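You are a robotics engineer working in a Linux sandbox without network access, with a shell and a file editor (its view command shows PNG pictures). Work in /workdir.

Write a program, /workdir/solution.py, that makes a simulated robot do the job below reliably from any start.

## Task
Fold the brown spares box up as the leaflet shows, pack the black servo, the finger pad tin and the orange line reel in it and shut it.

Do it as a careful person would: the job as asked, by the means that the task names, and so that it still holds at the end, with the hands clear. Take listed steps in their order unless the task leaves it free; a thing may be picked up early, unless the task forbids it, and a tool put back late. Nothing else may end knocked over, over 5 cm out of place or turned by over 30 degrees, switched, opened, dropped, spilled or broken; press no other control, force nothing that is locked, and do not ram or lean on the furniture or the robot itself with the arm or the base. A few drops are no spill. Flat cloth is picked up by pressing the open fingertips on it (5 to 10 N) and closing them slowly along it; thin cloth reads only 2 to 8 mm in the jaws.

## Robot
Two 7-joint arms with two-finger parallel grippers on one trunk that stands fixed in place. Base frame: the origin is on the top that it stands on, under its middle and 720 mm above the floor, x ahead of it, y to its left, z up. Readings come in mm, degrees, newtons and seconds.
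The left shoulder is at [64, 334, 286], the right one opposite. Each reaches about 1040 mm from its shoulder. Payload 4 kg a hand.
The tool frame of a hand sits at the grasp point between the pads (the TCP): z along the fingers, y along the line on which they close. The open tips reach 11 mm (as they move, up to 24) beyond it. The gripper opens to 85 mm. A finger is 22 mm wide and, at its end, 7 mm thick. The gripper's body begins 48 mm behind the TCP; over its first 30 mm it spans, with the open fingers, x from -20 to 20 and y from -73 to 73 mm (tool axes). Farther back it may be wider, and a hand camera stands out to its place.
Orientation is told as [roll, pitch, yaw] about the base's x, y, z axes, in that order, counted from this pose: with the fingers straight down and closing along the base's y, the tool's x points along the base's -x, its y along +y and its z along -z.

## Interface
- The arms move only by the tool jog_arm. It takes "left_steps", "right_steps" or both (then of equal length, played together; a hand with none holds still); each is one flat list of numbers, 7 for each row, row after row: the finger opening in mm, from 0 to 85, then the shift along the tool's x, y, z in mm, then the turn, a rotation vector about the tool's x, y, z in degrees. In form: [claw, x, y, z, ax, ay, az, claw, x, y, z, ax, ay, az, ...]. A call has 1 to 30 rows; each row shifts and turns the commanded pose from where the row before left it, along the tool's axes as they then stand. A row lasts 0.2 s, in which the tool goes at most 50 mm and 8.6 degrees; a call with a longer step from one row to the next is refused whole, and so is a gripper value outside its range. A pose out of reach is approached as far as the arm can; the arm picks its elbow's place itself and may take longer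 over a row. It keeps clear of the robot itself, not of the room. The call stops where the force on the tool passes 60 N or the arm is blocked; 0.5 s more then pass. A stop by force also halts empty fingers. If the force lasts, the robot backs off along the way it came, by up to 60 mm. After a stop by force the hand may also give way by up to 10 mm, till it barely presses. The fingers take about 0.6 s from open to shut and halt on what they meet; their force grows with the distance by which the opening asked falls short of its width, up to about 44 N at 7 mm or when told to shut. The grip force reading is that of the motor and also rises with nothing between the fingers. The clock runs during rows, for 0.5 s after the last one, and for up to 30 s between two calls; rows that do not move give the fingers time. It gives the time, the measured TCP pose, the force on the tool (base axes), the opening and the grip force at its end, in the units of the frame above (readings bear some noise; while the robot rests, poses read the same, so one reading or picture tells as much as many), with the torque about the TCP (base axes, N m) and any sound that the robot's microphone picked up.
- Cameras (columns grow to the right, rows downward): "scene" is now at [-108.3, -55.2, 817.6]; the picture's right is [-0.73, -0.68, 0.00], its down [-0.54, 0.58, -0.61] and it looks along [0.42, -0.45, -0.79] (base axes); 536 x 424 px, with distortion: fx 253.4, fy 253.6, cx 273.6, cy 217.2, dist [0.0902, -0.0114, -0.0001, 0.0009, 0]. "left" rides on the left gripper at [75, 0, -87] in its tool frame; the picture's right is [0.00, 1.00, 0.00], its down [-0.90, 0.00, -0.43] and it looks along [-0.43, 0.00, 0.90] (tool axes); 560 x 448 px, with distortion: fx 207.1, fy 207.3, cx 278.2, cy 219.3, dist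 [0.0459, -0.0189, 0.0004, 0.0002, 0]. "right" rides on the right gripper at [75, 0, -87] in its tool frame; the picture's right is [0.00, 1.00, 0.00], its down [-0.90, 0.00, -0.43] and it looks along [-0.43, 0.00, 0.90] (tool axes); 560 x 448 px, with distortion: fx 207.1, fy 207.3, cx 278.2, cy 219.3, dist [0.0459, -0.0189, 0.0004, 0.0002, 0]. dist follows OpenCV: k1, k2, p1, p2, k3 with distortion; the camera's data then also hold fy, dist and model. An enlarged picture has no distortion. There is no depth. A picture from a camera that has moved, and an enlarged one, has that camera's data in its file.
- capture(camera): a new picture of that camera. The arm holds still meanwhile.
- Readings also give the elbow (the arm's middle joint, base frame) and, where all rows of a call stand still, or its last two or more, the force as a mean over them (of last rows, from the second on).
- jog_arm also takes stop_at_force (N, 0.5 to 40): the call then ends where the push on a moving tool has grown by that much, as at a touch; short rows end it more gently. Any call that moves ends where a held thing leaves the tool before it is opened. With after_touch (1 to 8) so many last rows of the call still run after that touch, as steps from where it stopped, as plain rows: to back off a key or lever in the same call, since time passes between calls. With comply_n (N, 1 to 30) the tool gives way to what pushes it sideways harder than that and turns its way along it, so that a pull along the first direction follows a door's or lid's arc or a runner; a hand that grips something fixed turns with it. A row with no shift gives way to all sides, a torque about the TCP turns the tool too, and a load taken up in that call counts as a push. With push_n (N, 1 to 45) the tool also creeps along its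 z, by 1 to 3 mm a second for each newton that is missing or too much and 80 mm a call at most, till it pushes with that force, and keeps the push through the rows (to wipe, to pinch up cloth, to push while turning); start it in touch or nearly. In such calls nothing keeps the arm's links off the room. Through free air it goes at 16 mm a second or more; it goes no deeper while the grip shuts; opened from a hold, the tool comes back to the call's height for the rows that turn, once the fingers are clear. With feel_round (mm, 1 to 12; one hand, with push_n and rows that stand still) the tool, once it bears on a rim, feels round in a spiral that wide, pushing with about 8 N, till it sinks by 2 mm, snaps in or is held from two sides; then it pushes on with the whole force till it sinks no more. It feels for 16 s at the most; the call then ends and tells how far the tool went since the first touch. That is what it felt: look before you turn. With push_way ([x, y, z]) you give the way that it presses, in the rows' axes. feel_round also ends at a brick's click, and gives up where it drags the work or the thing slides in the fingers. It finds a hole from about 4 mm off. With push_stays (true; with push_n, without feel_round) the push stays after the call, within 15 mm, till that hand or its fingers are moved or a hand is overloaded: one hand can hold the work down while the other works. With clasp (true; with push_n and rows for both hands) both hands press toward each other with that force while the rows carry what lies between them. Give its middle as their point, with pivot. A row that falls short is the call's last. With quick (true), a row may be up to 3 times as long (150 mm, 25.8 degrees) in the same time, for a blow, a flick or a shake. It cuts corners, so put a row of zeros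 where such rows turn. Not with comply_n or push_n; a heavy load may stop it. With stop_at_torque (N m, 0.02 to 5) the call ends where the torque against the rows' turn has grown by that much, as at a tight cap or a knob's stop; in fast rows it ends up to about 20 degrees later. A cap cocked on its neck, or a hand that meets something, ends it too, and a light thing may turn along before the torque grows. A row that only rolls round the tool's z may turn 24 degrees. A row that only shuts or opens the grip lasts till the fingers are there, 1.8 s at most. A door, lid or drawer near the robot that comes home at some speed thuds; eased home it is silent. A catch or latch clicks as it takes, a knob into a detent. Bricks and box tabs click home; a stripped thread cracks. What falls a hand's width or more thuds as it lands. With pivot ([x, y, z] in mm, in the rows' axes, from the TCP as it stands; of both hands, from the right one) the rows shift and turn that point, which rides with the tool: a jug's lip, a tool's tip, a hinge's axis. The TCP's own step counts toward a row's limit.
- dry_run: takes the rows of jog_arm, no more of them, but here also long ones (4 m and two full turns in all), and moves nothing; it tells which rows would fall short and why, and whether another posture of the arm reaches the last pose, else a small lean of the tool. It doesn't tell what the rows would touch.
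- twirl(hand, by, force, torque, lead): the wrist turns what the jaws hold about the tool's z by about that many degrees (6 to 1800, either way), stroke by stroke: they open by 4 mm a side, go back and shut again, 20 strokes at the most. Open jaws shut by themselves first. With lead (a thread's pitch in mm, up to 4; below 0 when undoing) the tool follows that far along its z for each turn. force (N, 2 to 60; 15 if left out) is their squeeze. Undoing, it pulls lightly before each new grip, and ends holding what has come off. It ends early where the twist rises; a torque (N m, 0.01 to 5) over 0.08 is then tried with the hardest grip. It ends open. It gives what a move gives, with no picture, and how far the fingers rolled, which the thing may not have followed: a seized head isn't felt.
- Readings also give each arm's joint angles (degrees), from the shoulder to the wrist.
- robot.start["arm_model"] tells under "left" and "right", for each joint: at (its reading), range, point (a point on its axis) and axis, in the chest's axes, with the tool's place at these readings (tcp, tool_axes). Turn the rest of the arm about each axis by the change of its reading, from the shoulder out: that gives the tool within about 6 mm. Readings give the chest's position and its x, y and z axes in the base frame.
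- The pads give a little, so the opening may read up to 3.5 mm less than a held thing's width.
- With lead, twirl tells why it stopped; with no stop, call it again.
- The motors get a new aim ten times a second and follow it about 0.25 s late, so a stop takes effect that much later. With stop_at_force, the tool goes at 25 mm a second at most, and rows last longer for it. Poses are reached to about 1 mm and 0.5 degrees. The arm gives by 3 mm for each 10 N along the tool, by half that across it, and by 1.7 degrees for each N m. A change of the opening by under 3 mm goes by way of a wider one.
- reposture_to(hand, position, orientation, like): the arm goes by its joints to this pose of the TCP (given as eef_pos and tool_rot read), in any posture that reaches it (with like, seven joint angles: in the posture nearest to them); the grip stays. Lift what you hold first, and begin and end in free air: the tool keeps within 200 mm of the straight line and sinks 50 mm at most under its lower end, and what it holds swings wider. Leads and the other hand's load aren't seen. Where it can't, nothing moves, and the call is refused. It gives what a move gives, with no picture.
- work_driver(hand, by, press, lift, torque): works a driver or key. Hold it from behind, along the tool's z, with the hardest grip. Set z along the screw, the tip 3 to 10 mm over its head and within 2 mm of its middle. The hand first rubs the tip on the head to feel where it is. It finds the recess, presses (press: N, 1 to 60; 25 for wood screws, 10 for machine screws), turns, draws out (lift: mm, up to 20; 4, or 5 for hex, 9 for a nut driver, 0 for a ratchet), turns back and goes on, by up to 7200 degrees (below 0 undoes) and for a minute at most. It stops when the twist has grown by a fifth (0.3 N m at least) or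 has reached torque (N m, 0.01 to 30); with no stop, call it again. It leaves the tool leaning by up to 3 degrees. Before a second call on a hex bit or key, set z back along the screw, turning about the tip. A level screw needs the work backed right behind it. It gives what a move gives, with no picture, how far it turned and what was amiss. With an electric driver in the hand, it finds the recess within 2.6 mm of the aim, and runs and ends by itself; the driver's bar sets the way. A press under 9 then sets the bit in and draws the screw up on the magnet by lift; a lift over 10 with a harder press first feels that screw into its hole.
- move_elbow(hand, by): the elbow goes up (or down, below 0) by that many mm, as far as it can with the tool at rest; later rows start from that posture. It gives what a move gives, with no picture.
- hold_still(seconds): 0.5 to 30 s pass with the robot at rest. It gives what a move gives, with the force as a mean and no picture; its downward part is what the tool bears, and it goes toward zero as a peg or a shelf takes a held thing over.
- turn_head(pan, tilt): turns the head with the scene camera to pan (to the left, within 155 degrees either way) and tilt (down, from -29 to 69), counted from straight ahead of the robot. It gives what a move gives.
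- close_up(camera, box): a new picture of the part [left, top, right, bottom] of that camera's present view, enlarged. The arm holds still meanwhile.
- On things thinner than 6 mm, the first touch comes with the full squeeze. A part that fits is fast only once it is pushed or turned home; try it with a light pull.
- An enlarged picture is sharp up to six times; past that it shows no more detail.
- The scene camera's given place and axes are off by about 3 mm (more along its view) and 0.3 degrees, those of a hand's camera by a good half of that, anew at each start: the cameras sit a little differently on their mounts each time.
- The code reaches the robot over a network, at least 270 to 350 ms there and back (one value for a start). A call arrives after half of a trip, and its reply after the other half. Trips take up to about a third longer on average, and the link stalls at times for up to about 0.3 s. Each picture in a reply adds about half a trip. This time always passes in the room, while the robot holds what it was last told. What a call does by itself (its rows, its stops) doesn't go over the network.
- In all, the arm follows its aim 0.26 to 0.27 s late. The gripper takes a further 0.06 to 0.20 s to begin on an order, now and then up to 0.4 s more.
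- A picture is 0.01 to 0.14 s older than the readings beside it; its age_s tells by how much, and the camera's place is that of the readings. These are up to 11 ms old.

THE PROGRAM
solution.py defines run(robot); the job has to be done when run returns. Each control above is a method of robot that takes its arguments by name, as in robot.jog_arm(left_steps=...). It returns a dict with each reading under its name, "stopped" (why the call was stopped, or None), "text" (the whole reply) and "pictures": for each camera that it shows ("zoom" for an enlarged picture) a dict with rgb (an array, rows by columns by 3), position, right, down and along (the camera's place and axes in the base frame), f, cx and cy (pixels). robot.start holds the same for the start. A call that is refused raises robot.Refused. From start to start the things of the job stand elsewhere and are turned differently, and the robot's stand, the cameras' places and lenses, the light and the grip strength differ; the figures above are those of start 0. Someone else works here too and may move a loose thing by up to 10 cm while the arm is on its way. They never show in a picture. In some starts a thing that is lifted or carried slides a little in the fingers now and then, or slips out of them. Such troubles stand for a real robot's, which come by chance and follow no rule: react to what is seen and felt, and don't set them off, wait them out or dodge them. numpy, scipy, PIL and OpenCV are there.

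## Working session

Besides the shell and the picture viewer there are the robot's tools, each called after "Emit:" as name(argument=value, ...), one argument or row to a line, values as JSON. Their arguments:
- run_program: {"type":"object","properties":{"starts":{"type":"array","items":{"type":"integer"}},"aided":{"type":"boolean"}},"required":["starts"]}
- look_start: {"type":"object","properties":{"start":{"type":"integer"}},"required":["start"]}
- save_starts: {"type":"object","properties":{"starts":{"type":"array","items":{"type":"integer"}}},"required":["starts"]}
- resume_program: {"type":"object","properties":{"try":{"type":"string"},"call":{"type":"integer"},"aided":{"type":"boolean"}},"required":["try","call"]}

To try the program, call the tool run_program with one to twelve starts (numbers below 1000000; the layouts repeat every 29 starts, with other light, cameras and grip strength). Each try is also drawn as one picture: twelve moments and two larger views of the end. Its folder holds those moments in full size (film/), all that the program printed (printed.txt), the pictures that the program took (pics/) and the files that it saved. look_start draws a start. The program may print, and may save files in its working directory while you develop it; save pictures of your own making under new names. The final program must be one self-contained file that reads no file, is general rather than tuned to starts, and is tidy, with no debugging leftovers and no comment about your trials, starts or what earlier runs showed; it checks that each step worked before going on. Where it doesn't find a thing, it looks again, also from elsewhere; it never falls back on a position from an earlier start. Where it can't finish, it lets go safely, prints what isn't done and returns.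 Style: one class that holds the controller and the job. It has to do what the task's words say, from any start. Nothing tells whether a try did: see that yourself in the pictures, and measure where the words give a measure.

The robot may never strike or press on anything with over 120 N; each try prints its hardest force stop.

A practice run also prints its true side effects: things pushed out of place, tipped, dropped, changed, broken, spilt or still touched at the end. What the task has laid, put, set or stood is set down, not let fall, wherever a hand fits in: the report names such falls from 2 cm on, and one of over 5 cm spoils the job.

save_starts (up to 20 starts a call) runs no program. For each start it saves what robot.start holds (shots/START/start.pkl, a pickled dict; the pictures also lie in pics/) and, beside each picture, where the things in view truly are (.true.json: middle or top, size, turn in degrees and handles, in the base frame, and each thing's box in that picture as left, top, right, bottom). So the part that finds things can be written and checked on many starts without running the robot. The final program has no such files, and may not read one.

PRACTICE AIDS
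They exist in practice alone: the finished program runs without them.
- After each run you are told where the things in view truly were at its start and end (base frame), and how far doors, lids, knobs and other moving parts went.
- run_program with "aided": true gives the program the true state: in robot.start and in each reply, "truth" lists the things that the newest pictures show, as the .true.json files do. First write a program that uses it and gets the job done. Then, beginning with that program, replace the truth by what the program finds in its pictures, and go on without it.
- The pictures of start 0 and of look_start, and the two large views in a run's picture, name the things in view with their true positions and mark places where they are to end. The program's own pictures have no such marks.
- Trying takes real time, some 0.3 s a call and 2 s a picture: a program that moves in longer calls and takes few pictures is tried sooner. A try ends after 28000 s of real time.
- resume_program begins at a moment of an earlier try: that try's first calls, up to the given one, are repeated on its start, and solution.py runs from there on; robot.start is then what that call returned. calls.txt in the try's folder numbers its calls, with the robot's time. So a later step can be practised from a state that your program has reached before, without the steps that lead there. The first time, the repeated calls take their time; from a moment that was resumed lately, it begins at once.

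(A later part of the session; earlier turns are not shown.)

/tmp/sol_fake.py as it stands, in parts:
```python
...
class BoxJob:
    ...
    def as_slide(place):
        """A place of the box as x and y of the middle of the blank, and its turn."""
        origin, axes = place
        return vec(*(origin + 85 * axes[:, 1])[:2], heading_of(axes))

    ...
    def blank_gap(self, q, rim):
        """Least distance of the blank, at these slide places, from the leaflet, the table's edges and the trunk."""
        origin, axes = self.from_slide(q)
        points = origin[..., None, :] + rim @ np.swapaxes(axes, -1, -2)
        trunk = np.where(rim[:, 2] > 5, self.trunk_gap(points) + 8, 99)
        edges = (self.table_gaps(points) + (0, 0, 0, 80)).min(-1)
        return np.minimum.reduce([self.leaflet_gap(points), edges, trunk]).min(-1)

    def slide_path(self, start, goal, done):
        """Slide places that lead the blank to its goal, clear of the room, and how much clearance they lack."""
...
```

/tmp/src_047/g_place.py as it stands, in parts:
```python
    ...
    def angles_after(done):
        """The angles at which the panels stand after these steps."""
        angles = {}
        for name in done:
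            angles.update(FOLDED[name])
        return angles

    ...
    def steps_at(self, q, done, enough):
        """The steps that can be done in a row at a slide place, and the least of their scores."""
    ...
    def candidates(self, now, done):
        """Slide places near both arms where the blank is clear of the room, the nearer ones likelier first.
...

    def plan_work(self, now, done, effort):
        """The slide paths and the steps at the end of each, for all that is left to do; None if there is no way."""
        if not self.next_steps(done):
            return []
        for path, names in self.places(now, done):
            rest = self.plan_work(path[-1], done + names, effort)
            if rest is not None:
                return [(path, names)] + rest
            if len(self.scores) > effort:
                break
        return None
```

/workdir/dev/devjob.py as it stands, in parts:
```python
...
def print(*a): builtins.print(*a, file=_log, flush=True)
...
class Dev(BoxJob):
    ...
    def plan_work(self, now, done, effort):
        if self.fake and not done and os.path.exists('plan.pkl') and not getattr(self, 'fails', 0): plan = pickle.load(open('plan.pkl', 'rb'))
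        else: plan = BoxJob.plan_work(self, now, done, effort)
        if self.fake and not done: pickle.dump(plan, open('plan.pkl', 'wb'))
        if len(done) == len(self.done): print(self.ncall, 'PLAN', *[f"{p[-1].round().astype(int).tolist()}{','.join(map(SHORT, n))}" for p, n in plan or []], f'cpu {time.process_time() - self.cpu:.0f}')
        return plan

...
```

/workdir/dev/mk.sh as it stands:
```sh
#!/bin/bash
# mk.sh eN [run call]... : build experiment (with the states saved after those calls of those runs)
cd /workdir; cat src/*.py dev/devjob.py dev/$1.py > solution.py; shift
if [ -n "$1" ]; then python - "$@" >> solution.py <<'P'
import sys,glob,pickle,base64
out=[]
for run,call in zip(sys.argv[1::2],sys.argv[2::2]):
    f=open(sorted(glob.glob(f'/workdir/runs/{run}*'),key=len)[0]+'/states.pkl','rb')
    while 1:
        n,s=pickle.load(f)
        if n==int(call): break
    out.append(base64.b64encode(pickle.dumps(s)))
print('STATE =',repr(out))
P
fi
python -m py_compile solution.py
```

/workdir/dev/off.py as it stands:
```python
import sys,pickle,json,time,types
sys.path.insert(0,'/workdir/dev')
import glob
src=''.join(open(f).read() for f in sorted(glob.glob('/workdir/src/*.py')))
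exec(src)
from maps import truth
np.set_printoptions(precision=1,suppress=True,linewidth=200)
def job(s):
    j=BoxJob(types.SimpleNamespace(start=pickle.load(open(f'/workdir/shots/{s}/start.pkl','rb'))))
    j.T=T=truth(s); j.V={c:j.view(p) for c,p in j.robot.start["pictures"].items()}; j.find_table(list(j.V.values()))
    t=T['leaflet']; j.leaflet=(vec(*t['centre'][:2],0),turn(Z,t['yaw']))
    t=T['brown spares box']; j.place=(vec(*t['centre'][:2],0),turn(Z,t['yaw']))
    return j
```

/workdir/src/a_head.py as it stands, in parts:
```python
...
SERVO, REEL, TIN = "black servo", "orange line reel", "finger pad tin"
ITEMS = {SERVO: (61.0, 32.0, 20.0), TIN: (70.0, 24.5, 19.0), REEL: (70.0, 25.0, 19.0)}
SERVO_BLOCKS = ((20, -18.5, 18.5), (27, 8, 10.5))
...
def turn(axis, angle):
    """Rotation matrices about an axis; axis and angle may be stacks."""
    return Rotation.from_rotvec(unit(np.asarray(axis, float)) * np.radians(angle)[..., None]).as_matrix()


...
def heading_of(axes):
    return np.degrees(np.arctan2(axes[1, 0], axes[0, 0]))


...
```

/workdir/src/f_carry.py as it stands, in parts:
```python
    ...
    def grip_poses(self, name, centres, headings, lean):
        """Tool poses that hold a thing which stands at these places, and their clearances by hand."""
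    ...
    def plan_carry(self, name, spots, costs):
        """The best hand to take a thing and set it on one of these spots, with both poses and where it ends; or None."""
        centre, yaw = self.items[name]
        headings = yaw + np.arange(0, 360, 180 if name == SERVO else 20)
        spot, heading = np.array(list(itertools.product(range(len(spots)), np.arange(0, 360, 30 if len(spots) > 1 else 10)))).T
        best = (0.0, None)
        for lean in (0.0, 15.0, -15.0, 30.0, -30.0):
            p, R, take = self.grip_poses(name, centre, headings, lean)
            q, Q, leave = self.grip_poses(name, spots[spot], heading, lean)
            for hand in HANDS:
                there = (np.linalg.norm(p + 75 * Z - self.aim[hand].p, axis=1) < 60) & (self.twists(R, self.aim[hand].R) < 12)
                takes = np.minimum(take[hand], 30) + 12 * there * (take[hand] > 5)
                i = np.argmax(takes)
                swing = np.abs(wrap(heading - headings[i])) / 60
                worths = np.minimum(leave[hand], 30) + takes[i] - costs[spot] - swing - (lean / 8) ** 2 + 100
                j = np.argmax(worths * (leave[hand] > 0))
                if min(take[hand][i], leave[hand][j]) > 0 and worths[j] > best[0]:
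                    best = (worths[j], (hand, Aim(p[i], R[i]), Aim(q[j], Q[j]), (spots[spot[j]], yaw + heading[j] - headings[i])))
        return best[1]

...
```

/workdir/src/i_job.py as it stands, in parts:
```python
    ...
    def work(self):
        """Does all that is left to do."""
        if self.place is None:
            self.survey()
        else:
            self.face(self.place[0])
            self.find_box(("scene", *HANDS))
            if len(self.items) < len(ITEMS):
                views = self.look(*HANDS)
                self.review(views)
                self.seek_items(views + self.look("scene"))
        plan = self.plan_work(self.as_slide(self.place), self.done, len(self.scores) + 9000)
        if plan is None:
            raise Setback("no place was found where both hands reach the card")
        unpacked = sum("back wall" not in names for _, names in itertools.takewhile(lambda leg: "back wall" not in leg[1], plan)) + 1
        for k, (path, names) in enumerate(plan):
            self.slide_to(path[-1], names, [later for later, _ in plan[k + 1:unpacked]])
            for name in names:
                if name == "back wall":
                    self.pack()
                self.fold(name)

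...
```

```bash
cd /workdir; cat > /tmp/t3.py <<'P'
import sys; sys.path.insert(0,'/workdir/dev')
import os; os.environ['OMP_NUM_THREADS']='1'
from off import *
SH=lambda n: ''.join(w[0] for w in n.split()).upper()
j=job(25); print(j.table, j.leaflet[0], heading_of(j.leaflet[1]), {n:j.T[n]['centre'] for n in ITEMS}, j.shoulder)
orig=j.places
def places(now,done):
    for path,names in orig(now,done):
        print('  '*len(done),path[-1].round(),[SH(n) for n in names],len(j.scores),flush=True); yield path,names
    print('  '*len(done),'no more',len(j.scores))
j.places=places
print(j.plan_work(j.as_slide(j.place),[],12000))
P
python /tmp/t3.py; ls shots/25/pics; python - <<'P'
import cv2,numpy as np
ims=[cv2.resize(cv2.imread(f'/workdir/shots/25/pics/000_{c}.png'),(560,448)) for c in ('scene','left','right')]
cv2.imwrite('/tmp/a.png',np.hstack(ims))
P
```

```text
[[ -0.  -1. 850.]
 [  1.   0. 608.]
 [  0.   1. 510.]
 [ -1.   0.  88.]] [ 422. -210.    0.] -89.00000000000001 {'black servo': [-1.0, -428.0, 10.0], 'finger pad tin': [203.0, -419.0, 10.0], 'orange line reel': [311.0, -499.0, 10.0]} {'left': array([ 60.1, 330. , 285.7]), 'right': array([  60.1, -330. ,  285.7])}
 [ 55. -89.  -1.] ['RS'] 531
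   [ 159. -383.   17.] ['LS', 'RFE', 'LFE', 'RBE'] 1151
           no more 1792
   no more 1792
 no more 1792
None
000_left.json
000_left.png
000_left.true.json
000_right.json
000_right.png
000_right.true.json
000_scene.json
000_scene.png
000_scene.true.json
```

View /tmp/a.png

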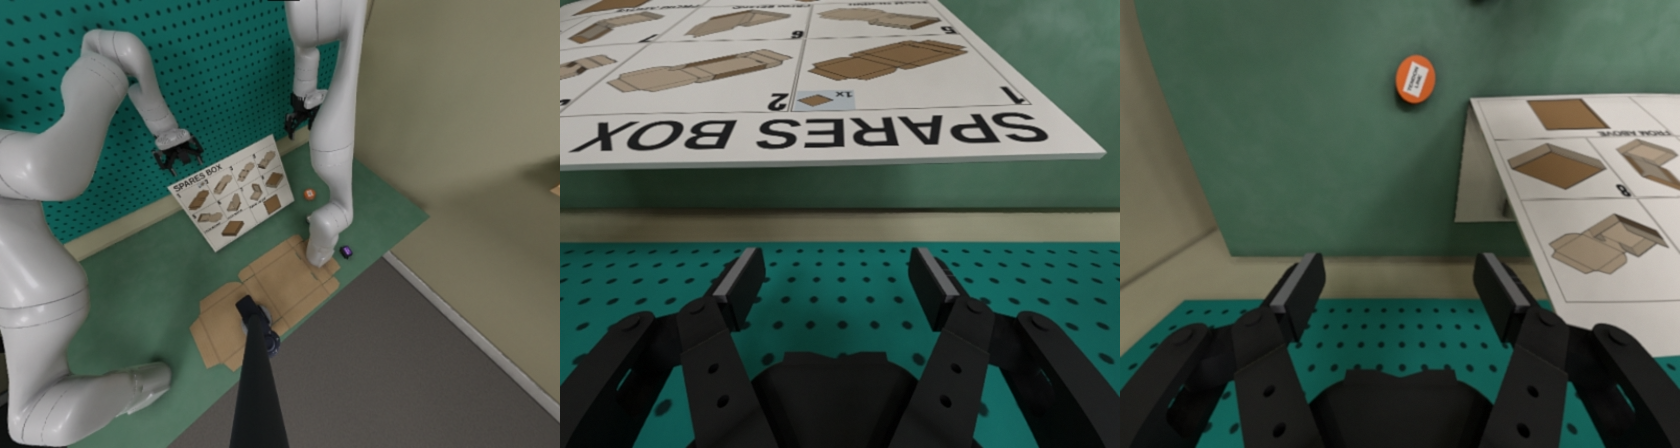

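```bash
cd /workdir; python - <<'P'
s=open('src/g_place.py').read()
a=s.index('    def places'); b=s.index('    def plan_work')
s=s[:a]+'''    def good_places(self, now, done, waiting):
        """Tries slide places from a list till enough are rated, and varies the best; gives them with their steps, the best first."""
        found, rng, rim = [], np.random.default_rng(5), self.rim(self.angles_after(done), 60)

        def consider(q):
            for enough in (8.0, 1.0):
                names, least = self.steps_at(q, done, enough)
                if names:
                    travel = self.travel(now, q)
                    worth = 12 * len(names) + min(least, 20) - 40 * (least < 8) + min(self.blank_gap(q, rim), 40) / 5
                    found.append((worth - travel / 30 - 10 * (travel > 0), q, names))
                    found.sort(key=lambda entry: -entry[0])
                    return

        begun = len(self.scores)
        for q in waiting:
            consider(q)
            if found and len(self.scores) - begun > (450 if found[0][0] > 10 else 1200):
                break
        for _ in range(40 if found else 0):
            q = found[rng.integers(min(3, len(found)))][1] + rng.normal(size=3) * (18, 18, 6 * bool(done))
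            if self.blank_gap(q, rim) > 20:
                consider(q)
        return [entry[1:] for entry in found[:8] + found[8::6]]

    def places(self, now, done):
        """Up to three choices, far apart, of where to do the next steps: the slide path to that place, and those steps."""
        offered = []

        def is_new(q):
            return len(offered) < 3 and all(self.travel(q, other) > 250 for other in offered)

        waiting = filter(is_new, [now, *self.candidates(now, done)])
        for _ in range(3):
            for q, names in self.good_places(now, done, waiting):
                if is_new(q):
                    path, lack = self.slide_path(now, q, done)
                    if lack < 8:
                        offered.append(q)
                        yield path, names

'''+s[b:]
open('src/g_place.py','w').write(s)

s=open('src/a_head.py').read()
s=s.replace("SERVO: (61.0, 32.0, 20.0)","SERVO: (72.0, 32.0, 20.0)")
open('src/a_head.py','w').write(s)
s=open('src/f_carry.py').read()
s=s.replace('''        headings = yaw + np.arange(0, 360, 180 if name == SERVO else 20)
''','''        headings = yaw + np.arange(0, 360, 90 if name == SERVO else 20)
        crosswise = np.sin(np.radians(headings - yaw)) ** 2 * (name == SERVO)
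        centres = centre - 5 * np.outer(crosswise, turn(Z, yaw)[:, 1])
''')
s=s.replace("for lean in (0.0, 15.0, -15.0, 30.0, -30.0):","for lean in (0.0, 14.0, -14.0, 28.0, -28.0, 42.0, -42.0):")
s=s.replace("self.grip_poses(name, centre, headings, lean)","self.grip_poses(name, centres, headings, lean)")
s=s.replace("takes = np.minimum(take[hand], 30) + 12 * there * (take[hand] > 5)","takes = np.minimum(take[hand], 30) + 12 * there * (take[hand] > 5) - 15 * crosswise - 99 * (take[hand] <= 0)")
open('src/f_carry.py','w').write(s)
s=open('src/i_job.py').read()
s=s.replace("len(self.scores) + 9000","len(self.scores) + 20000")
open('src/i_job.py','w').write(s)
P
sed -i 's/12000/20000/' /tmp/t3.py; timeout 550 python /tmp/t3.py | grep -v "^ *\[.*[0-9]\]$" | head -40 | cut -c1-150
```

```text
[[ -0.  -1. 850.]
 [  1.   0. 608.]
 [  0.   1. 510.]
 [ -1.   0.  88.]] [ 422. -210.    0.] -89.00000000000001 {'black servo': [-1.0, -428.0, 10.0], 'finger pad tin': [203.0, -419.0, 10.0], 'orange line 
 [ 55. -89.  -1.] ['RS'] 531
   [ 159. -383.   17.] ['LS', 'RFE', 'LFE', 'RBE'] 1151
           no more 3044
   [216. 137. -40.] ['LS', 'RFE', 'RBE'] 3680
         [261. 187. -67.] ['LBE'] 4197
           [337. 187. -41.] ['LFE', 'FW', 'RLW', 'LLW', 'LF', 'BW'] 4772
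                       [ 86. 159. -94.] ['L'] 5302
[(array([[ 55.5, -89. ,  -1. ],
       [ 55.5, -89. ,  -1. ],
       [ 55.5, -89. ,  -1. ],
       [ 55.5, -89. ,  -1. ],
       [ 55.5, -89. ,  -1. ],
       [ 55.5, -89. ,  -1. ],
       [ 55.5, -89. ,  -1. ],
       [ 55.5, -89. ,  -1. ],
       [ 55.5, -89. ,  -1. ],
       [ 55.5, -89. ,  -1. ],
       [ 55.5, -89. ,  -1. ],
       [ 55.5, -89. ,  -1. ],
       [ 55.5, -89. ,  -1. ],
       [ 55.5, -89. ,  -1. ],
       [ 55.5, -89. ,  -1. ],
       [ 55.5, -89. ,  -1. ],
       [ 55.5, -89. ,  -1. ],
       [ 55.5, -89. ,  -1. ],
       [ 55.5, -89. ,  -1. ],
       [ 55.5, -89. ,  -1. ],
       [ 55.5, -89. ,  -1. ],
       [ 55.5, -89. ,  -1. ],
       [ 55.5, -89. ,  -1. ],
       [ 55.5, -89. ,  -1. ],
       [ 55.5, -89. ,  -1. ]]), ['right side']), (array([[ 55.5, -89. ,  -1. ],
       [ 62.2, -79.6,  -2.6],
       [ 68.9, -70.2,  -4.3],
       [ 75.5, -60.8,  -5.9],
       [ 82.2, -51.3,  -7.5],
```

```bash
cd /workdir; bash dev/mk.sh e21; cp solution.py /tmp/sol_fake.py; rm -f /tmp/fake*/plan.pkl; cat > /tmp/allfake.sh <<'E'
cd /workdir
SOL=/tmp/sol_fake.py python dev/fake.py "$1" > /tmp/f1.txt 2>&1 &
SOL=/tmp/sol_fake.py python dev/fake.py "$2" > /tmp/f2.txt 2>&1
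wait; cat /tmp/f1.txt /tmp/f2.txt | cut -c1-200
E
bash /tmp/allfake.sh "[25,1,2,3,4,5,6,7,8,9,10,11,12,14]" "[13,15,16,17,18,19,20,21,22,23,24,26,27,28,0]"
```

```text
Still running in the background as job /tmp/bash_jobs.1000/8251b0635815 (pid 10326).
```

```bash
cat /tmp/bash_jobs.1000/8251b0635815/stdout | sed 's/\(\.[0-9]\)[0-9]*/\1/' | paste - - - ; cd /tmp; for s in $(seq 0 28); do grep -H "setback\|Error" fake$s/log.txt | cut -c1-160 | head -3; done
```

```text
== 25 end 553.9 ['back wall'] setbacks 1	== 1 end 531.4 ['lid'] setbacks 0	== 2 end 551.9 ['lid'] setbacks 0
== 3 end 622.7 ['lid'] setbacks 0	== 4 end 491.5 ['lid'] setbacks 0	== 5 end 564.9 ['lid'] setbacks 0
== 6 end 486.9 ['lid'] setbacks 0	== 7 end 478.8 ['lid'] setbacks 0	== 8 end 552.7 ['lid'] setbacks 0
== 9 end 529.6 ['lid'] setbacks 0	== 10 end 511.0 ['lid'] setbacks 0	== 11 end 515.9 ['lid'] setbacks 0
== 12 end 478.9 ['lid'] setbacks 0	== 14 end 526.2 ['lid'] setbacks 0	== 13 end 563.1 ['lid'] setbacks 0
== 15 end 494.4 ['lid'] setbacks 0	== 16 end 518.5 ['lid'] setbacks 0	== 17 end 534.1 ['lid'] setbacks 0
== 18 end 487.6 ['lid'] setbacks 0	== 19 end 491.8 ['lid'] setbacks 0	== 20 end 552.2 ['lid'] setbacks 0
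== 21 end 597.6 ['lid'] setbacks 0	== 22 end 501.0 ['lid'] setbacks 0	== 23 end 568.4 ['lid'] setbacks 0
== 24 end 504.5 ['lid'] setbacks 0	== 26 end 536.7 ['lid'] setbacks 0	== 27 end 493.3 ['lid'] setbacks 0
== 28 end 515.8 ['lid'] setbacks 0	== 0 end 488.1 ['lid'] setbacks 0	
fake25/log.txt:192 547   . setback: the blank could not be slid to where both hands reach it: |  | box [340.  22.] 88.5  
fake25/log.txt:Not finished, as too many setbacks. Not folded: lid. Not packed: nothing.
```

```bash
cd /workdir; bash dev/mk.sh e20; tail -12 /tmp/fake25/log.txt | cut -c1-200
```

```text
137 410 CARRY black servo [  70. -490.] 1
   -> [313.7 160.6]
151 446 CARRY finger pad tin [ 190. -490.] 1
   -> [251.2 141.2]
163 473 CARRY orange line reel [ 311. -499.] 1
   -> [302.1  96.1]
178 508 STEP BW 18 left at [ 81. 277.] -91 [-9, 4] hold [ 37. -61.] -90 [-8, -3]
184 525 SLIDE right 14 at [91.5 43.9 49.5] z [ 0.  -0.2 -1. ]
   in slide_to
192 547   . setback: the blank could not be slid to where both hands reach it: |  | box [340.  22.] 88.5  
Not finished, as too many setbacks. Not folded: lid. Not packed: nothing.
END 553.9000000000003 cpu 268 ['back wall'] 
```

Emit:
run_program(
  starts=[3,15,22,0,9,13,25,26],
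  aided=true,
)

```text
start 3: the program ran to its end; ended at 1087 s after 422 calls; force stops 0; side effects: none; picture: runs/062_start3/film.png
truly, at the start (base frame, mm): brown spares box middle [233.0, 197.0, 2.0], turned -5.0 degrees; black servo middle [169.0, -198.0, 10.0], turned 165.0 degrees; brown spares box inside top [233.0, 199.0, 3.0], turned -5.0 degrees; finger pad tin middle [261.0, -74.0, 10.0], turned -125.0 degrees; orange line reel middle [399.0, -44.0, 10.0], turned 27.0 degrees; leaflet middle [490.0, 226.0, 133.0], turned -90.0 degrees; brown spares box right lid wing middle [359.0, 428.0, 2.0], turned to 0.0 degrees (shut 90.0, open 0.0); brown spares box right back ear middle [358.0, 308.0, 2.0], turned to 0.0 degrees (shut 90.0, open 0.0); brown spares box right front ear middle [338.0, 65.0, 2.0], turned to -0.0 degrees (shut 90.0, open 0.0); brown spares box right side middle [348.0, 187.0, 2.0], turned to 0.0 degrees (shut 90.0, open 0.0); brown spares box lid middle [253.0, 434.0, 2.0], turned to 0.0 degrees (shut 90.0, open 0.0); brown spares box back wall middle [243.0, 318.0, 2.0], turned to -0.0 degrees (shut 90.0, open 0.0); brown spares box inner wall middle [218.0, 21.0, 2.0], turned to 0.0 degrees (shut 90.0, open 0.0); brown spares box lid flap middle [262.0, 545.0, 2.0], turned to 0.0 degrees (shut 90.0, open 0.0); brown spares box wall top middle [220.0, 49.0, 2.0], turned to -0.0 degrees (shut 90.0, open 0.0); brown spares box front wall middle [223.0, 76.0, 2.0], turned to -0.0 degrees (shut 90.0, open 0.0)
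truly, at the end (base frame, mm): brown spares box middle [354.0, -219.0, 2.0], turned 18.0 degrees; black servo middle [334.0, -167.0, 13.0], turned 123.0 degrees; brown spares box inside top [353.0, -217.0, 3.0], turned 18.0 degrees; finger pad tin middle [326.0, -232.0, 13.0], turned 110.0 degrees; orange line reel middle [389.0, -214.0, 13.0], turned -78.0 degrees; brown spares box wall top middle [383.0, -307.0, 51.0], turned to 85.2 degrees (shut 90.0, open 0.0); brown spares box right front ear middle [442.0, -288.0, 26.0], turned to 89.6 degrees (shut 90.0, open 0.0); leaflet middle [490.0, 226.0, 133.0], turned -90.0 degrees; brown spares box front wall middle [384.0, -311.0, 26.0], turned to 89.4 degrees (shut 90.0, open 0.0); brown spares box inner wall middle [382.0, -304.0, 27.0], turned to 93.9 degrees (shut 90.0, open 0.0); brown spares box right side middle [440.0, -190.0, 26.0], turned to 90.1 degrees (shut 90.0, open 0.0); brown spares box lid flap middle [254.0, 83.0, 99.0], turned to 46.4 degrees (shut 90.0, open 0.0); brown spares box left side middle [266.0, -248.0, 26.0], turned to 88.9 degrees (shut 90.0, open 0.0); brown spares box right lid wing middle [363.0, 20.0, 59.0], turned to 98.1 degrees (shut 90.0, open 0.0); brown spares box right back ear middle [383.0, -101.0, 26.0], turned to 70.2 degrees (shut 90.0, open 0.0); brown spares box left back ear middle [258.0, -142.0, 27.0], turned to 69.9 degrees (shut 90.0, open 0.0)
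truly, parts that move: brown spares box right lid wing turns from 90 (shut) to 0 (open) degrees: 0 at the start, 0 to 172 on the way, 98.1 at the end; brown spares box right back ear turns from 90 (shut) to 0 (open) degrees: 0 at the start, -70.6 to 154.5 on the way, 70.2 at the end; brown spares box right front ear turns from 90 (shut) to 0 (open) degrees: -0 at the start, -75.3 to 148.6 on the way, 89.6 at the end; brown spares box right side turns from 90 (shut) to 0 (open) degrees: 0 at the start, -0.1 to 160.2 on the way, 90.1 at the end; brown spares box lid turns from 90 (shut) to 0 (open) degrees: 0 at the start, -0.3 to 70.2 on the way, 25.3 at the end; brown spares box back wall turns from 90 (shut) to 0 (open) degrees: -0 at the start, -0.2 to 0.3 on the way, -0 at the end; brown spares box inner wall turns from 90 (shut) to 0 (open) degrees: 0 at the start, 0 to 102.7 on the way, 93.9 at the end; brown spares box lid flap turns from 90 (shut) to 0 (open) degrees: 0 at the start, -0.1 to 85.7 on the way, 46.4 at the end
end 1086.9 ['back wall'] setbacks 4

start 15: the program ran to its end; ended at 111 s after 28 calls; force stops 0; side effects: kit servo was dropped, not set down; black servo was let fall 5 cm into its place; picture: runs/062_start15/film.png
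truly, at the start (base frame, mm): brown spares box middle [242.0, -196.0, 2.0], turned 78.0 degrees; black servo middle [244.0, -458.0, 10.0], turned -44.0 degrees; brown spares box inside top [240.0, -196.0, 3.0], turned 78.0 degrees; finger pad tin middle [419.0, -571.0, 10.0], turned 59.0 degrees; orange line reel middle [443.0, -476.0, 10.0], turned 94.0 degrees; leaflet middle [425.0, 27.0, 133.0], turned -45.0 degrees; brown spares box right front ear middle [386.0, -108.0, 2.0], turned to -0.0 degrees (shut 90.0, open 0.0); brown spares box right side middle [266.0, -82.0, 2.0], turned to 0.0 degrees (shut 90.0, open 0.0); brown spares box inner wall middle [415.0, -233.0, 2.0], turned to 0.0 degrees (shut 90.0, open 0.0); brown spares box wall top middle [388.0, -227.0, 2.0], turned to -0.0 degrees (shut 90.0, open 0.0); brown spares box left front ear middle [337.0, -335.0, 2.0], turned to -0.0 degrees (shut 90.0, open 0.0); brown spares box front wall middle [360.0, -221.0, 2.0], turned to -0.0 degrees (shut 90.0, open 0.0); brown spares box right back ear middle [148.0, -57.0, 2.0], turned to 0.0 degrees (shut 90.0, open 0.0); brown spares box left side middle [218.0, -310.0, 2.0], turned to 0.0 degrees (shut 90.0, open 0.0); brown spares box back wall middle [123.0, -171.0, 2.0], turned to -0.0 degrees (shut 90.0, open 0.0); brown spares box right lid wing middle [29.0, -42.0, 2.0], turned to 0.0 degrees (shut 90.0, open 0.0)
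truly, at the end (base frame, mm): brown spares box middle [242.0, -196.0, 2.0], turned 78.0 degrees; black servo middle [253.0, -483.0, 19.0], turned 44.0 degrees; brown spares box inside top [240.0, -196.0, 3.0], turned 78.0 degrees; finger pad tin middle [419.0, -571.0, 10.0], turned 59.0 degrees; orange line reel middle [443.0, -476.0, 10.0], turned 94.0 degrees; brown spares box right back ear middle [148.0, -57.0, 2.0], turned to 0.0 degrees (shut 90.0, open 0.0); brown spares box right lid wing middle [29.0, -42.0, 2.0], turned to 0.0 degrees (shut 90.0, open 0.0); brown spares box right side middle [266.0, -82.0, 2.0], turned to 0.0 degrees (shut 90.0, open 0.0); brown spares box back wall middle [123.0, -171.0, 2.0], turned to -0.0 degrees (shut 90.0, open 0.0); leaflet middle [425.0, 27.0, 133.0], turned -45.0 degrees; brown spares box lid middle [10.0, -146.0, 2.0], turned to 0.0 degrees (shut 90.0, open 0.0); brown spares box left front ear middle [337.0, -335.0, 2.0], turned to -0.0 degrees (shut 90.0, open 0.0); brown spares box right front ear middle [386.0, -108.0, 2.0], turned to -0.0 degrees (shut 90.0, open 0.0); brown spares box left side middle [218.0, -310.0, 2.0], turned to 0.0 degrees (shut 90.0, open 0.0); brown spares box lid flap middle [-99.0, -123.0, 2.0], turned to 0.0 degrees (shut 90.0, open 0.0); brown spares box left back ear middle [100.0, -284.0, 2.0], turned to 0.0 degrees (shut 90.0, open 0.0)
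truly, parts that move: brown spares box right front ear turns from 90 (shut) to 0 (open) degrees: -0 at the start, -0 to -0 on the way, -0 at the end; brown spares box right side turns from 90 (shut) to 0 (open) degrees: 0 at the start, 0 to 0 on the way, 0 at the end; brown spares box inner wall turns from 90 (shut) to 0 (open) degrees: 0 at the start, 0 to 0 on the way, 0 at the end; brown spares box wall top turns from 90 (shut) to 0 (open) degrees: -0 at the start, -0 to -0 on the way, -0 at the end; brown spares box left front ear turns from 90 (shut) to 0 (open) degrees: -0 at the start, -0 to -0 on the way, -0 at the end; brown spares box front wall turns from 90 (shut) to 0 (open) degrees: -0 at the start, -0 to -0 on the way, -0 at the end; brown spares box right back ear turns from 90 (shut) to 0 (open) degrees: 0 at the start, 0 to 0 on the way, 0 at the end; brown spares box left side turns from 90 (shut) to 0 (open) degrees: 0 at the start, 0 to 0 on the way, 0 at the end
end 111.0 [] setbacks 4

start 22: the program ran to its end; ended at 699 s after 248 calls; force stops 0; side effects: none; picture: runs/062_start22/film.png
truly, at the start (base frame, mm): brown spares box middle [302.0, -366.0, 2.0], turned 64.0 degrees; black servo middle [438.0, -623.0, 10.0], turned 22.0 degrees; brown spares box inside top [300.0, -366.0, 3.0], turned 64.0 degrees; finger pad tin middle [540.0, -514.0, 10.0], turned -79.0 degrees; orange line reel middle [651.0, -454.0, 10.0], turned 101.0 degrees; brown spares box right front ear middle [463.0, -317.0, 2.0], turned to -0.0 degrees (shut 90.0, open 0.0); leaflet middle [569.0, -141.0, 133.0], turned -48.0 degrees; brown spares box wall top middle [436.0, -433.0, 2.0], turned to -0.0 degrees (shut 90.0, open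 0.0); brown spares box inner wall middle [460.0, -445.0, 2.0], turned to 0.0 degrees (shut 90.0, open 0.0); brown spares box front wall middle [411.0, -420.0, 2.0], turned to -0.0 degrees (shut 90.0, open 0.0); brown spares box right side middle [354.0, -262.0, 2.0], turned to 0.0 degrees (shut 90.0, open 0.0); brown spares box left front ear middle [360.0, -525.0, 2.0], turned to -0.0 degrees (shut 90.0, open 0.0); brown spares box left side middle [250.0, -470.0, 2.0], turned to 0.0 degrees (shut 90.0, open 0.0); brown spares box right back ear middle [245.0, -209.0, 2.0], turned to 0.0 degrees (shut 90.0, open 0.0); brown spares box back wall middle [193.0, -312.0, 2.0], turned to -0.0 degrees (shut 90.0, open 0.0); tape roll middle [330.0, 259.0, 562.0], turned -45.0 degrees
truly, at the end (base frame, mm): brown spares box middle [464.0, -380.0, 2.0], turned 61.0 degrees; black servo middle [580.0, -730.0, 10.0], turned 29.0 degrees; brown spares box inside top [463.0, -379.0, 3.0], turned 61.0 degrees; finger pad tin middle [732.0, -581.0, 10.0], turned -70.0 degrees; orange line reel middle [791.0, -459.0, 10.0], turned 80.0 degrees; brown spares box lid flap middle [161.0, -209.0, 2.0], turned to 0.3 degrees (shut 90.0, open 0.0); brown spares box right lid wing middle [296.0, -189.0, 20.0], turned to 101.5 degrees (shut 90.0, open 0.0); brown spares box left side middle [419.0, -460.0, 26.0], turned to 89.0 degrees (shut 90.0, open 0.0); brown spares box left back ear middle [343.0, -387.0, 26.0], turned to 71.2 degrees (shut 90.0, open 0.0); brown spares box lid middle [258.0, -263.0, 2.0], turned to 0.0 degrees (shut 90.0, open 0.0); brown spares box left front ear middle [515.0, -481.0, 27.0], turned to 89.6 degrees (shut 90.0, open 0.0); brown spares box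 left lid wing middle [203.0, -354.0, 2.0], turned to -0.0 degrees (shut 90.0, open 0.0); brown spares box wall top middle [546.0, -426.0, 51.0], turned to 87.1 degrees (shut 90.0, open 0.0); brown spares box inner wall middle [542.0, -424.0, 27.0], turned to 92.0 degrees (shut 90.0, open 0.0); brown spares box back wall middle [359.0, -320.0, 2.0], turned to -0.0 degrees (shut 90.0, open 0.0); brown spares box right back ear middle [413.0, -277.0, 26.0], turned to 84.6 degrees (shut 90.0, open 0.0)
truly, parts that move: brown spares box right front ear turns from 90 (shut) to 0 (open) degrees: -0 at the start, -76.9 to 150.7 on the way, 89.6 at the end; brown spares box wall top turns from 90 (shut) to 0 (open) degrees: -0 at the start, -0 to 97.1 on the way, 87.1 at the end; brown spares box inner wall turns from 90 (shut) to 0 (open) degrees: 0 at the start, 0 to 109.7 on the way, 92 at the end; brown spares box front wall turns from 90 (shut) to 0 (open) degrees: -0 at the start, -0.1 to 91 on the way, 89.4 at the end; brown spares box right side turns from 90 (shut) to 0 (open) degrees: 0 at the start, 0 to 160.8 on the way, 89.1 at the end; brown spares box left front ear turns from 90 (shut) to 0 (open) degrees: -0 at the start, -76.7 to 155.7 on the way, 89.6 at the end; brown spares box left side turns from 90 (shut) to 0 (open) degrees: 0 at the start, -0.1 to 160.7 on the way, 89 at the end; brown spares box right back ear turns from 90 (shut) to 0 (open) degrees: 0 at the start, -76.9 to 150.6 on the way, 84.6 at the end
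end 698.6 ['right lid wing'] setbacks 4

start 0: the program ran to its end; ended at 743 s after 279 calls; force stops 0; side effects: none; picture: runs/062_start0/film.png
truly, at the start (base frame, mm): brown spares box middle [274.0, -395.0, 2.0], turned 76.0 degrees; black servo middle [477.0, -571.0, 10.0], turned -32.0 degrees; brown spares box inside top [272.0, -394.0, 3.0], turned 76.0 degrees; finger pad tin middle [426.0, -644.0, 10.0], turned 170.0 degrees; orange line reel middle [608.0, -422.0, 10.0], turned 155.0 degrees; leaflet middle [529.0, -107.0, 133.0], turned -44.0 degrees; brown spares box left side middle [247.0, -507.0, 2.0], turned to 0.0 degrees (shut 90.0, open 0.0); brown spares box left front ear middle [366.0, -536.0, 2.0], turned to -0.0 degrees (shut 90.0, open 0.0); brown spares box right side middle [301.0, -282.0, 2.0], turned to 0.0 degrees (shut 90.0, open 0.0); brown spares box left back ear middle [130.0, -479.0, 2.0], turned to 0.0 degrees (shut 90.0, open 0.0); brown spares box right front ear middle [420.0, -311.0, 2.0], turned to -0.0 degrees (shut 90.0, open 0.0); brown spares box right back ear middle [184.0, -253.0, 2.0], turned to 0.0 degrees (shut 90.0, open 0.0)
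truly, at the end (base frame, mm): brown spares box middle [455.0, -379.0, 2.0], turned 66.0 degrees; black servo middle [407.0, -358.0, 13.0], turned -31.0 degrees; brown spares box inside top [454.0, -378.0, 3.0], turned 66.0 degrees; finger pad tin middle [446.0, -413.0, 13.0], turned 90.0 degrees; orange line reel middle [472.0, -351.0, 13.0], turned 96.0 degrees; brown spares box lid flap middle [156.0, -247.0, 90.0], turned to 25.5 degrees (shut 90.0, open 0.0); brown spares box right lid wing middle [283.0, -211.0, 57.0], turned to 98.0 degrees (shut 90.0, open 0.0); brown spares box left side middle [418.0, -463.0, 26.0], turned to 89.0 degrees (shut 90.0, open 0.0); brown spares box left back ear middle [337.0, -398.0, 26.0], turned to 75.0 degrees (shut 90.0, open 0.0); brown spares box left lid wing middle [215.0, -365.0, 57.0], turned to 98.5 degrees (shut 90.0, open 0.0); brown spares box lid middle [245.0, -286.0, 38.0], turned to 23.6 degrees (shut 90.0, open 0.0); brown spares box back wall middle [344.0, -330.0, 2.0], turned to 0.0 degrees (shut 90.0, open 0.0); brown spares box wall top middle [541.0, -417.0, 51.0], turned to 88.4 degrees (shut 90.0, open 0.0); leaflet middle [529.0, -107.0, 133.0], turned -44.0 degrees; brown spares box inner wall middle [537.0, -415.0, 27.0], turned to 90.8 degrees (shut 90.0, open 0.0); brown spares box right back ear middle [395.0, -282.0, 26.0], turned to 88.7 degrees (shut 90.0, open 0.0)
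truly, parts that move: brown spares box left side turns from 90 (shut) to 0 (open) degrees: 0 at the start, 0 to 159.9 on the way, 89 at the end; brown spares box left front ear turns from 90 (shut) to 0 (open) degrees: -0 at the start, -68.1 to 150.2 on the way, 89.6 at the end; brown spares box right side turns from 90 (shut) to 0 (open) degrees: 0 at the start, 0 to 160.8 on the way, 89.2 at the end; brown spares box left back ear turns from 90 (shut) to 0 (open) degrees: 0 at the start, -74.4 to 158.2 on the way, 75 at the end; brown spares box right front ear turns from 90 (shut) to 0 (open) degrees: -0 at the start, -77.2 to 155.7 on the way, 89.6 at the end; brown spares box right back ear turns from 90 (shut) to 0 (open) degrees: 0 at the start, -77.2 to 157.1 on the way, 88.7 at the end; brown spares box wall top turns from 90 (shut) to 0 (open) degrees: -0 at the start, -0 to 97.1 on the way, 88.4 at the end; brown spares box inner wall turns from 90 (shut) to 0 (open) degrees: 0 at the start, 0 to 100.5 on the way, 90.8 at the end
end 742.5 ['back wall'] setbacks 4

start 9: the program ran to its end; ended at 730 s after 256 calls; force stops 0; side effects: none; picture: runs/062_start9/film.png
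truly, at the start (base frame, mm): brown spares box middle [156.0, 147.0, 2.0], turned 4.0 degrees; black servo middle [157.0, -128.0, 10.0], turned 74.0 degrees; brown spares box inside top [156.0, 148.0, 3.0], turned 4.0 degrees; finger pad tin middle [223.0, -304.0, 10.0], turned 34.0 degrees; orange line reel middle [295.0, -130.0, 10.0], turned -84.0 degrees; leaflet middle [506.0, 189.0, 133.0], turned -93.0 degrees; brown spares box right front ear middle [280.0, 32.0, 2.0], turned to -0.0 degrees (shut 90.0, open 0.0); brown spares box right side middle [272.0, 154.0, 2.0], turned to 0.0 degrees (shut 90.0, open 0.0); brown spares box front wall middle [164.0, 26.0, 2.0], turned to -0.0 degrees (shut 90.0, open 0.0); brown spares box wall top middle [166.0, -2.0, 2.0], turned to -0.0 degrees (shut 90.0, open 0.0); brown spares box inner wall middle [167.0, -30.0, 2.0], turned to 0.0 degrees (shut 90.0, open 0.0); brown spares box right back ear middle [264.0, 274.0, 2.0], turned to 0.0 degrees (shut 90.0, open 0.0); brown spares box back wall middle [149.0, 268.0, 2.0], turned to -0.0 degrees (shut 90.0, open 0.0); brown spares box left front ear middle [48.0, 17.0, 2.0], turned to -0.0 degrees (shut 90.0, open 0.0); brown spares box left side middle [40.0, 139.0, 2.0], turned to 0.0 degrees (shut 90.0, open 0.0)
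truly, at the end (base frame, mm): brown spares box middle [381.0, -186.0, 2.0], turned 44.0 degrees; black servo middle [70.0, -187.0, 10.0], turned 25.0 degrees; brown spares box inside top [380.0, -185.0, 3.0], turned 44.0 degrees; finger pad tin middle [371.0, 500.0, 10.0], turned 34.0 degrees; orange line reel middle [490.0, 498.0, 10.0], turned 116.0 degrees; brown spares box left front ear middle [401.0, -298.0, 29.0], turned to 89.7 degrees (shut 90.0, open 0.0); brown spares box inner wall middle [477.0, -283.0, 42.0], turned to 85.2 degrees (shut 90.0, open 0.0); brown spares box left side middle [315.0, -252.0, 26.0], turned to 84.7 degrees (shut 90.0, open 0.0); brown spares box wall top middle [484.0, -290.0, 19.0], turned to 17.9 degrees (shut 90.0, open 0.0); brown spares box front wall middle [466.0, -272.0, 9.0], turned to 18.7 degrees (shut 90.0, open 0.0); leaflet middle [574.0, 162.0, 133.0], turned -90.0 degrees; brown spares box right front ear middle [493.0, -208.0, 28.0], turned to 89.6 degrees (shut 90.0, open 0.0); brown spares box right lid wing middle [289.0, 60.0, 4.0], turned to 5.9 degrees (shut 90.0, open 0.0); brown spares box left back ear middle [261.0, -160.0, 28.0], turned to 69.5 degrees (shut 90.0, open 0.0); brown spares box right side middle [448.0, -121.0, 26.0], turned to 85.2 degrees (shut 90.0, open 0.0); brown spares box back wall middle [296.0, -100.0, 2.0], turned to 0.0 degrees (shut 90.0, open 0.0)
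truly, parts that move: brown spares box right front ear turns from 90 (shut) to 0 (open) degrees: -0 at the start, -78.8 to 158.3 on the way, 89.6 at the end; brown spares box right side turns from 90 (shut) to 0 (open) degrees: 0 at the start, 0 to 161.3 on the way, 85.2 at the end; brown spares box front wall turns from 90 (shut) to 0 (open) degrees: -0 at the start, -0.1 to 90.6 on the way, 18.7 at the end; brown spares box wall top turns from 90 (shut) to 0 (open) degrees: -0 at the start, -0 to 58.3 on the way, 17.9 at the end; brown spares box inner wall turns from 90 (shut) to 0 (open) degrees: 0 at the start, 0 to 153.9 on the way, 85.2 at the end; brown spares box right back ear turns from 90 (shut) to 0 (open) degrees: 0 at the start, -78.8 to 152.7 on the way, 69.8 at the end; brown spares box back wall turns from 90 (shut) to 0 (open) degrees: -0 at the start, -0.2 to 7.1 on the way, 0 at the end; brown spares box left front ear turns from 90 (shut) to 0 (open) degrees: -0 at the start, -78 to 162.2 on the way, 89.7 at the end
end 730.3 ['left back ear'] setbacks 4

start 13: the program ran to its end; ended at 415 s after 139 calls; force stops 0; side effects: none; picture: runs/062_start13/film.png
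truly, at the start (base frame, mm): brown spares box middle [192.0, 140.0, 2.0], turned -19.0 degrees; black servo middle [44.0, -211.0, 10.0], turned -23.0 degrees; brown spares box inside top [193.0, 142.0, 3.0], turned -19.0 degrees; finger pad tin middle [143.0, -237.0, 10.0], turned 167.0 degrees; orange line reel middle [378.0, -135.0, 10.0], turned -105.0 degrees; leaflet middle [509.0, 190.0, 133.0], turned -90.0 degrees; brown spares box right side middle [302.0, 103.0, 2.0], turned to 0.0 degrees (shut 90.0, open 0.0); brown spares box right back ear middle [341.0, 217.0, 2.0], turned to 0.0 degrees (shut 90.0, open 0.0); brown spares box right front ear middle [263.0, -13.0, 2.0], turned to -0.0 degrees (shut 90.0, open 0.0); brown spares box right lid wing middle [371.0, 334.0, 2.0], turned to 0.0 degrees (shut 90.0, open 0.0); brown spares box back wall middle [232.0, 255.0, 2.0], turned to -0.0 degrees (shut 90.0, open 0.0); brown spares box front wall middle [153.0, 26.0, 2.0], turned to -0.0 degrees (shut 90.0, open 0.0); brown spares box wall top middle [144.0, -1.0, 2.0], turned to -0.0 degrees (shut 90.0, open 0.0)
truly, at the end (base frame, mm): brown spares box middle [211.0, 89.0, 2.0], turned 1.0 degrees; black servo middle [196.0, -336.0, 10.0], turned -59.0 degrees; brown spares box inside top [211.0, 90.0, 3.0], turned 1.0 degrees; finger pad tin middle [128.0, -243.0, 10.0], turned 162.0 degrees; orange line reel middle [401.0, 592.0, 10.0], turned -102.0 degrees; brown spares box right lid wing middle [312.0, 331.0, 2.0], turned to 0.0 degrees (shut 90.0, open 0.0); brown spares box lid flap middle [203.0, 437.0, 2.0], turned to 0.0 degrees (shut 90.0, open 0.0); brown spares box lid middle [206.0, 326.0, 2.0], turned to -0.0 degrees (shut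 90.0, open 0.0); leaflet middle [509.0, 190.0, 133.0], turned -90.0 degrees; brown spares box right back ear middle [276.0, 193.0, 28.0], turned to 70.0 degrees (shut 90.0, open 0.0); brown spares box back wall middle [208.0, 210.0, 2.0], turned to 0.0 degrees (shut 90.0, open 0.0); brown spares box left lid wing middle [99.0, 327.0, 2.0], turned to 0.1 degrees (shut 90.0, open 0.0); brown spares box inner wall middle [214.0, -88.0, 2.0], turned to -0.0 degrees (shut 90.0, open 0.0); brown spares box right side middle [304.0, 91.0, 26.0], turned to 85.9 degrees (shut 90.0, open 0.0); brown spares box wall top middle [214.0, -61.0, 2.0], turned to -0.0 degrees (shut 90.0, open 0.0); brown spares box left back ear middle [98.0, 201.0, 24.0], turned to -37.7 degrees (shut 90.0, open 0.0)
truly, parts that move: brown spares box right side turns from 90 (shut) to 0 (open) degrees: 0 at the start, -0.1 to 161.4 on the way, 85.9 at the end; brown spares box right back ear turns from 90 (shut) to 0 (open) degrees: 0 at the start, -78.8 to 154.8 on the way, 70 at the end; brown spares box right front ear turns from 90 (shut) to 0 (open) degrees: -0 at the start, -78.9 to 152.8 on the way, 86.6 at the end; brown spares box right lid wing turns from 90 (shut) to 0 (open) degrees: 0 at the start, 0 to 0 on the way, 0 at the end; brown spares box back wall turns from 90 (shut) to 0 (open) degrees: -0 at the start, -0 to 0.3 on the way, 0 at the end; brown spares box front wall turns from 90 (shut) to 0 (open) degrees: -0 at the start, -0 to 0.2 on the way, 0 at the end; brown spares box wall top turns from 90 (shut) to 0 (open) degrees: -0 at the start, -0 to -0 on the way, -0 at the end; brown spares box inner wall turns from 90 (shut) to 0 (open) degrees: 0 at the start, 0 to 0 on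 the way, -0 at the end
end 414.9 ['right back ear'] setbacks 4

start 25: the program ran to its end; ended at 901 s after 331 calls; force stops 1, the hardest at 60 N; side effects: none; picture: runs/062_start25/film.png
truly, at the start (base frame, mm): brown spares box middle [54.0, -174.0, 2.0], turned -1.0 degrees; black servo middle [-1.0, -428.0, 10.0], turned -11.0 degrees; brown spares box inside top [54.0, -172.0, 3.0], turned -1.0 degrees; finger pad tin middle [203.0, -419.0, 10.0], turned 81.0 degrees; orange line reel middle [311.0, -499.0, 10.0], turned 159.0 degrees; leaflet middle [422.0, -210.0, 133.0], turned -89.0 degrees; tape roll middle [566.0, 200.0, 562.0], turned -90.0 degrees; brown spares box right front ear middle [168.0, -298.0, 2.0], turned to -0.0 degrees (shut 90.0, open 0.0); brown spares box right back ear middle [171.0, -55.0, 2.0], turned to 0.0 degrees (shut 90.0, open 0.0)
truly, at the end (base frame, mm): brown spares box middle [210.0, -194.0, 2.0], turned -2.0 degrees; black servo middle [204.0, -145.0, 13.0], turned 100.0 degrees; brown spares box inside top [210.0, -192.0, 3.0], turned -2.0 degrees; finger pad tin middle [183.0, -192.0, 13.0], turned 126.0 degrees; orange line reel middle [245.0, -198.0, 13.0], turned -111.0 degrees; brown spares box wall top middle [207.0, -287.0, 51.0], turned to 88.0 degrees (shut 90.0, open 0.0); brown spares box front wall middle [207.0, -290.0, 26.0], turned to 89.4 degrees (shut 90.0, open 0.0); brown spares box inner wall middle [207.0, -283.0, 27.0], turned to 91.1 degrees (shut 90.0, open 0.0); leaflet middle [422.0, -210.0, 133.0], turned -89.0 degrees; brown spares box right lid wing middle [298.0, -104.0, 128.0], turned to 97.2 degrees (shut 90.0, open 0.0); brown spares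 box lid middle [214.0, -82.0, 129.0], turned to 51.4 degrees (shut 90.0, open 0.0); brown spares box right back ear middle [277.0, -101.0, 26.0], turned to 86.9 degrees (shut 90.0, open 0.0); brown spares box right side middle [302.0, -196.0, 26.0], turned to 89.6 degrees (shut 90.0, open 0.0); brown spares box back wall middle [214.0, -81.0, 20.0], turned to 49.3 degrees (shut 90.0, open 0.0); brown spares box lid flap middle [213.0, -111.0, 235.0], turned to 24.1 degrees (shut 90.0, open 0.0); brown spares box left lid wing middle [129.0, -99.0, 128.0], turned to 98.5 degrees (shut 90.0, open 0.0)
truly, parts that move: brown spares box right front ear turns from 90 (shut) to 0 (open) degrees: -0 at the start, -78.5 to 128.1 on the way, 89.6 at the end; brown spares box right back ear turns from 90 (shut) to 0 (open) degrees: 0 at the start, -78.4 to 153.8 on the way, 86.9 at the end; brown spares box inner wall turns from 90 (shut) to 0 (open) degrees: 0 at the start, 0 to 104.5 on the way, 91.1 at the end; brown spares box wall top turns from 90 (shut) to 0 (open) degrees: -0 at the start, -0 to 97.1 on the way, 88 at the end; brown spares box front wall turns from 90 (shut) to 0 (open) degrees: -0 at the start, -0.1 to 91 on the way, 89.4 at the end; brown spares box left front ear turns from 90 (shut) to 0 (open) degrees: -0 at the start, -77.3 to 151.4 on the way, 89.6 at the end; brown spares box left side turns from 90 (shut) to 0 (open) degrees: 0 at the start, 0 to 160.8 on the way, 89.1 at the end; brown spares box right side turns from 90 (shut) to 0 (open) degrees: 0 at the start, -0.1 to 161.2 on the way, 89.6 at the end
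end 900.6 ['lid'] setbacks 2

start 26: the program ran to its end; ended at 753 s after 281 calls; force stops 0; side effects: none; picture: runs/062_start26/film.png
truly, at the start (base frame, mm): brown spares box middle [306.0, -320.0, 2.0], turned 54.0 degrees; black servo middle [420.0, -565.0, 10.0], turned -48.0 degrees; brown spares box inside top [305.0, -319.0, 3.0], turned 54.0 degrees; finger pad tin middle [281.0, -540.0, 10.0], turned -85.0 degrees; orange line reel middle [494.0, -511.0, 10.0], turned 144.0 degrees; leaflet middle [470.0, -71.0, 133.0], turned -45.0 degrees; brown spares box right front ear middle [473.0, -297.0, 2.0], turned to -0.0 degrees (shut 90.0, open 0.0); brown spares box inner wall middle [450.0, -423.0, 2.0], turned to 0.0 degrees (shut 90.0, open 0.0); brown spares box wall top middle [427.0, -407.0, 2.0], turned to -0.0 degrees (shut 90.0, open 0.0); brown spares box front wall middle [405.0, -390.0, 2.0], turned to -0.0 degrees (shut 90.0, open 0.0); brown spares box right side middle [374.0, -225.0, 2.0], turned to 0.0 degrees (shut 90.0, open 0.0); brown spares box left front ear middle [338.0, -485.0, 2.0], turned to -0.0 degrees (shut 90.0, open 0.0); brown spares box left side middle [238.0, -414.0, 2.0], turned to 0.0 degrees (shut 90.0, open 0.0); brown spares box right back ear middle [276.0, -155.0, 2.0], turned to 0.0 degrees (shut 90.0, open 0.0); brown spares box back wall middle [208.0, -249.0, 2.0], turned to -0.0 degrees (shut 90.0, open 0.0); brown spares box left back ear middle [141.0, -343.0, 2.0], turned to 0.0 degrees (shut 90.0, open 0.0)
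truly, at the end (base frame, mm): brown spares box middle [459.0, -381.0, 2.0], turned 58.0 degrees; black servo middle [546.0, -732.0, 10.0], turned 27.0 degrees; brown spares box inside top [457.0, -380.0, 3.0], turned 58.0 degrees; finger pad tin middle [729.0, -579.0, 10.0], turned 35.0 degrees; orange line reel middle [788.0, -460.0, 10.0], turned 104.0 degrees; brown spares box lid flap middle [170.0, -203.0, 19.0], turned to 58.4 degrees (shut 90.0, open 0.0); brown spares box right lid wing middle [298.0, -184.0, 20.0], turned to 101.5 degrees (shut 90.0, open 0.0); brown spares box left side middle [410.0, -459.0, 26.0], turned to 89.7 degrees (shut 90.0, open 0.0); brown spares box left back ear middle [336.0, -383.0, 26.0], turned to 68.4 degrees (shut 90.0, open 0.0); leaflet middle [470.0, -71.0, 133.0], turned -45.0 degrees; brown spares box lid middle [257.0, -256.0, 2.0], turned to -0.0 degrees (shut 90.0, open 0.0); brown spares box left lid wing middle [210.0, -327.0, 21.0], turned to 96.9 degrees (shut 90.0, open 0.0); brown spares box wall top middle [538.0, -431.0, 51.0], turned to 90.6 degrees (shut 90.0, open 0.0); brown spares box inner wall middle [535.0, -429.0, 26.0], turned to 88.5 degrees (shut 90.0, open 0.0); brown spares box back wall middle [356.0, -318.0, 2.0], turned to 0.0 degrees (shut 90.0, open 0.0); brown spares box right back ear middle [411.0, -276.0, 26.0], turned to 83.7 degrees (shut 90.0, open 0.0)
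truly, parts that move: brown spares box right front ear turns from 90 (shut) to 0 (open) degrees: -0 at the start, -77.1 to 146.7 on the way, 89.6 at the end; brown spares box inner wall turns from 90 (shut) to 0 (open) degrees: 0 at the start, 0 to 104.3 on the way, 88.5 at the end; brown spares box wall top turns from 90 (shut) to 0 (open) degrees: -0 at the start, -0 to 96.9 on the way, 90.6 at the end; brown spares box front wall turns from 90 (shut) to 0 (open) degrees: -0 at the start, -0.1 to 91.2 on the way, 89.4 at the end; brown spares box right side turns from 90 (shut) to 0 (open) degrees: 0 at the start, -0.1 to 160.8 on the way, 89.5 at the end; brown spares box left front ear turns from 90 (shut) to 0 (open) degrees: -0 at the start, -76.3 to 157.2 on the way, 89.6 at the end; brown spares box left side turns from 90 (shut) to 0 (open) degrees: 0 at the start, 0 to 160.6 on the way, 89.7 at the end; brown spares box right back ear turns from 90 (shut) to 0 (open) degrees: 0 at the start, -77 to 149.3 on the way, 83.7 at the end
end 753.3 ['left lid wing'] setbacks 4
```

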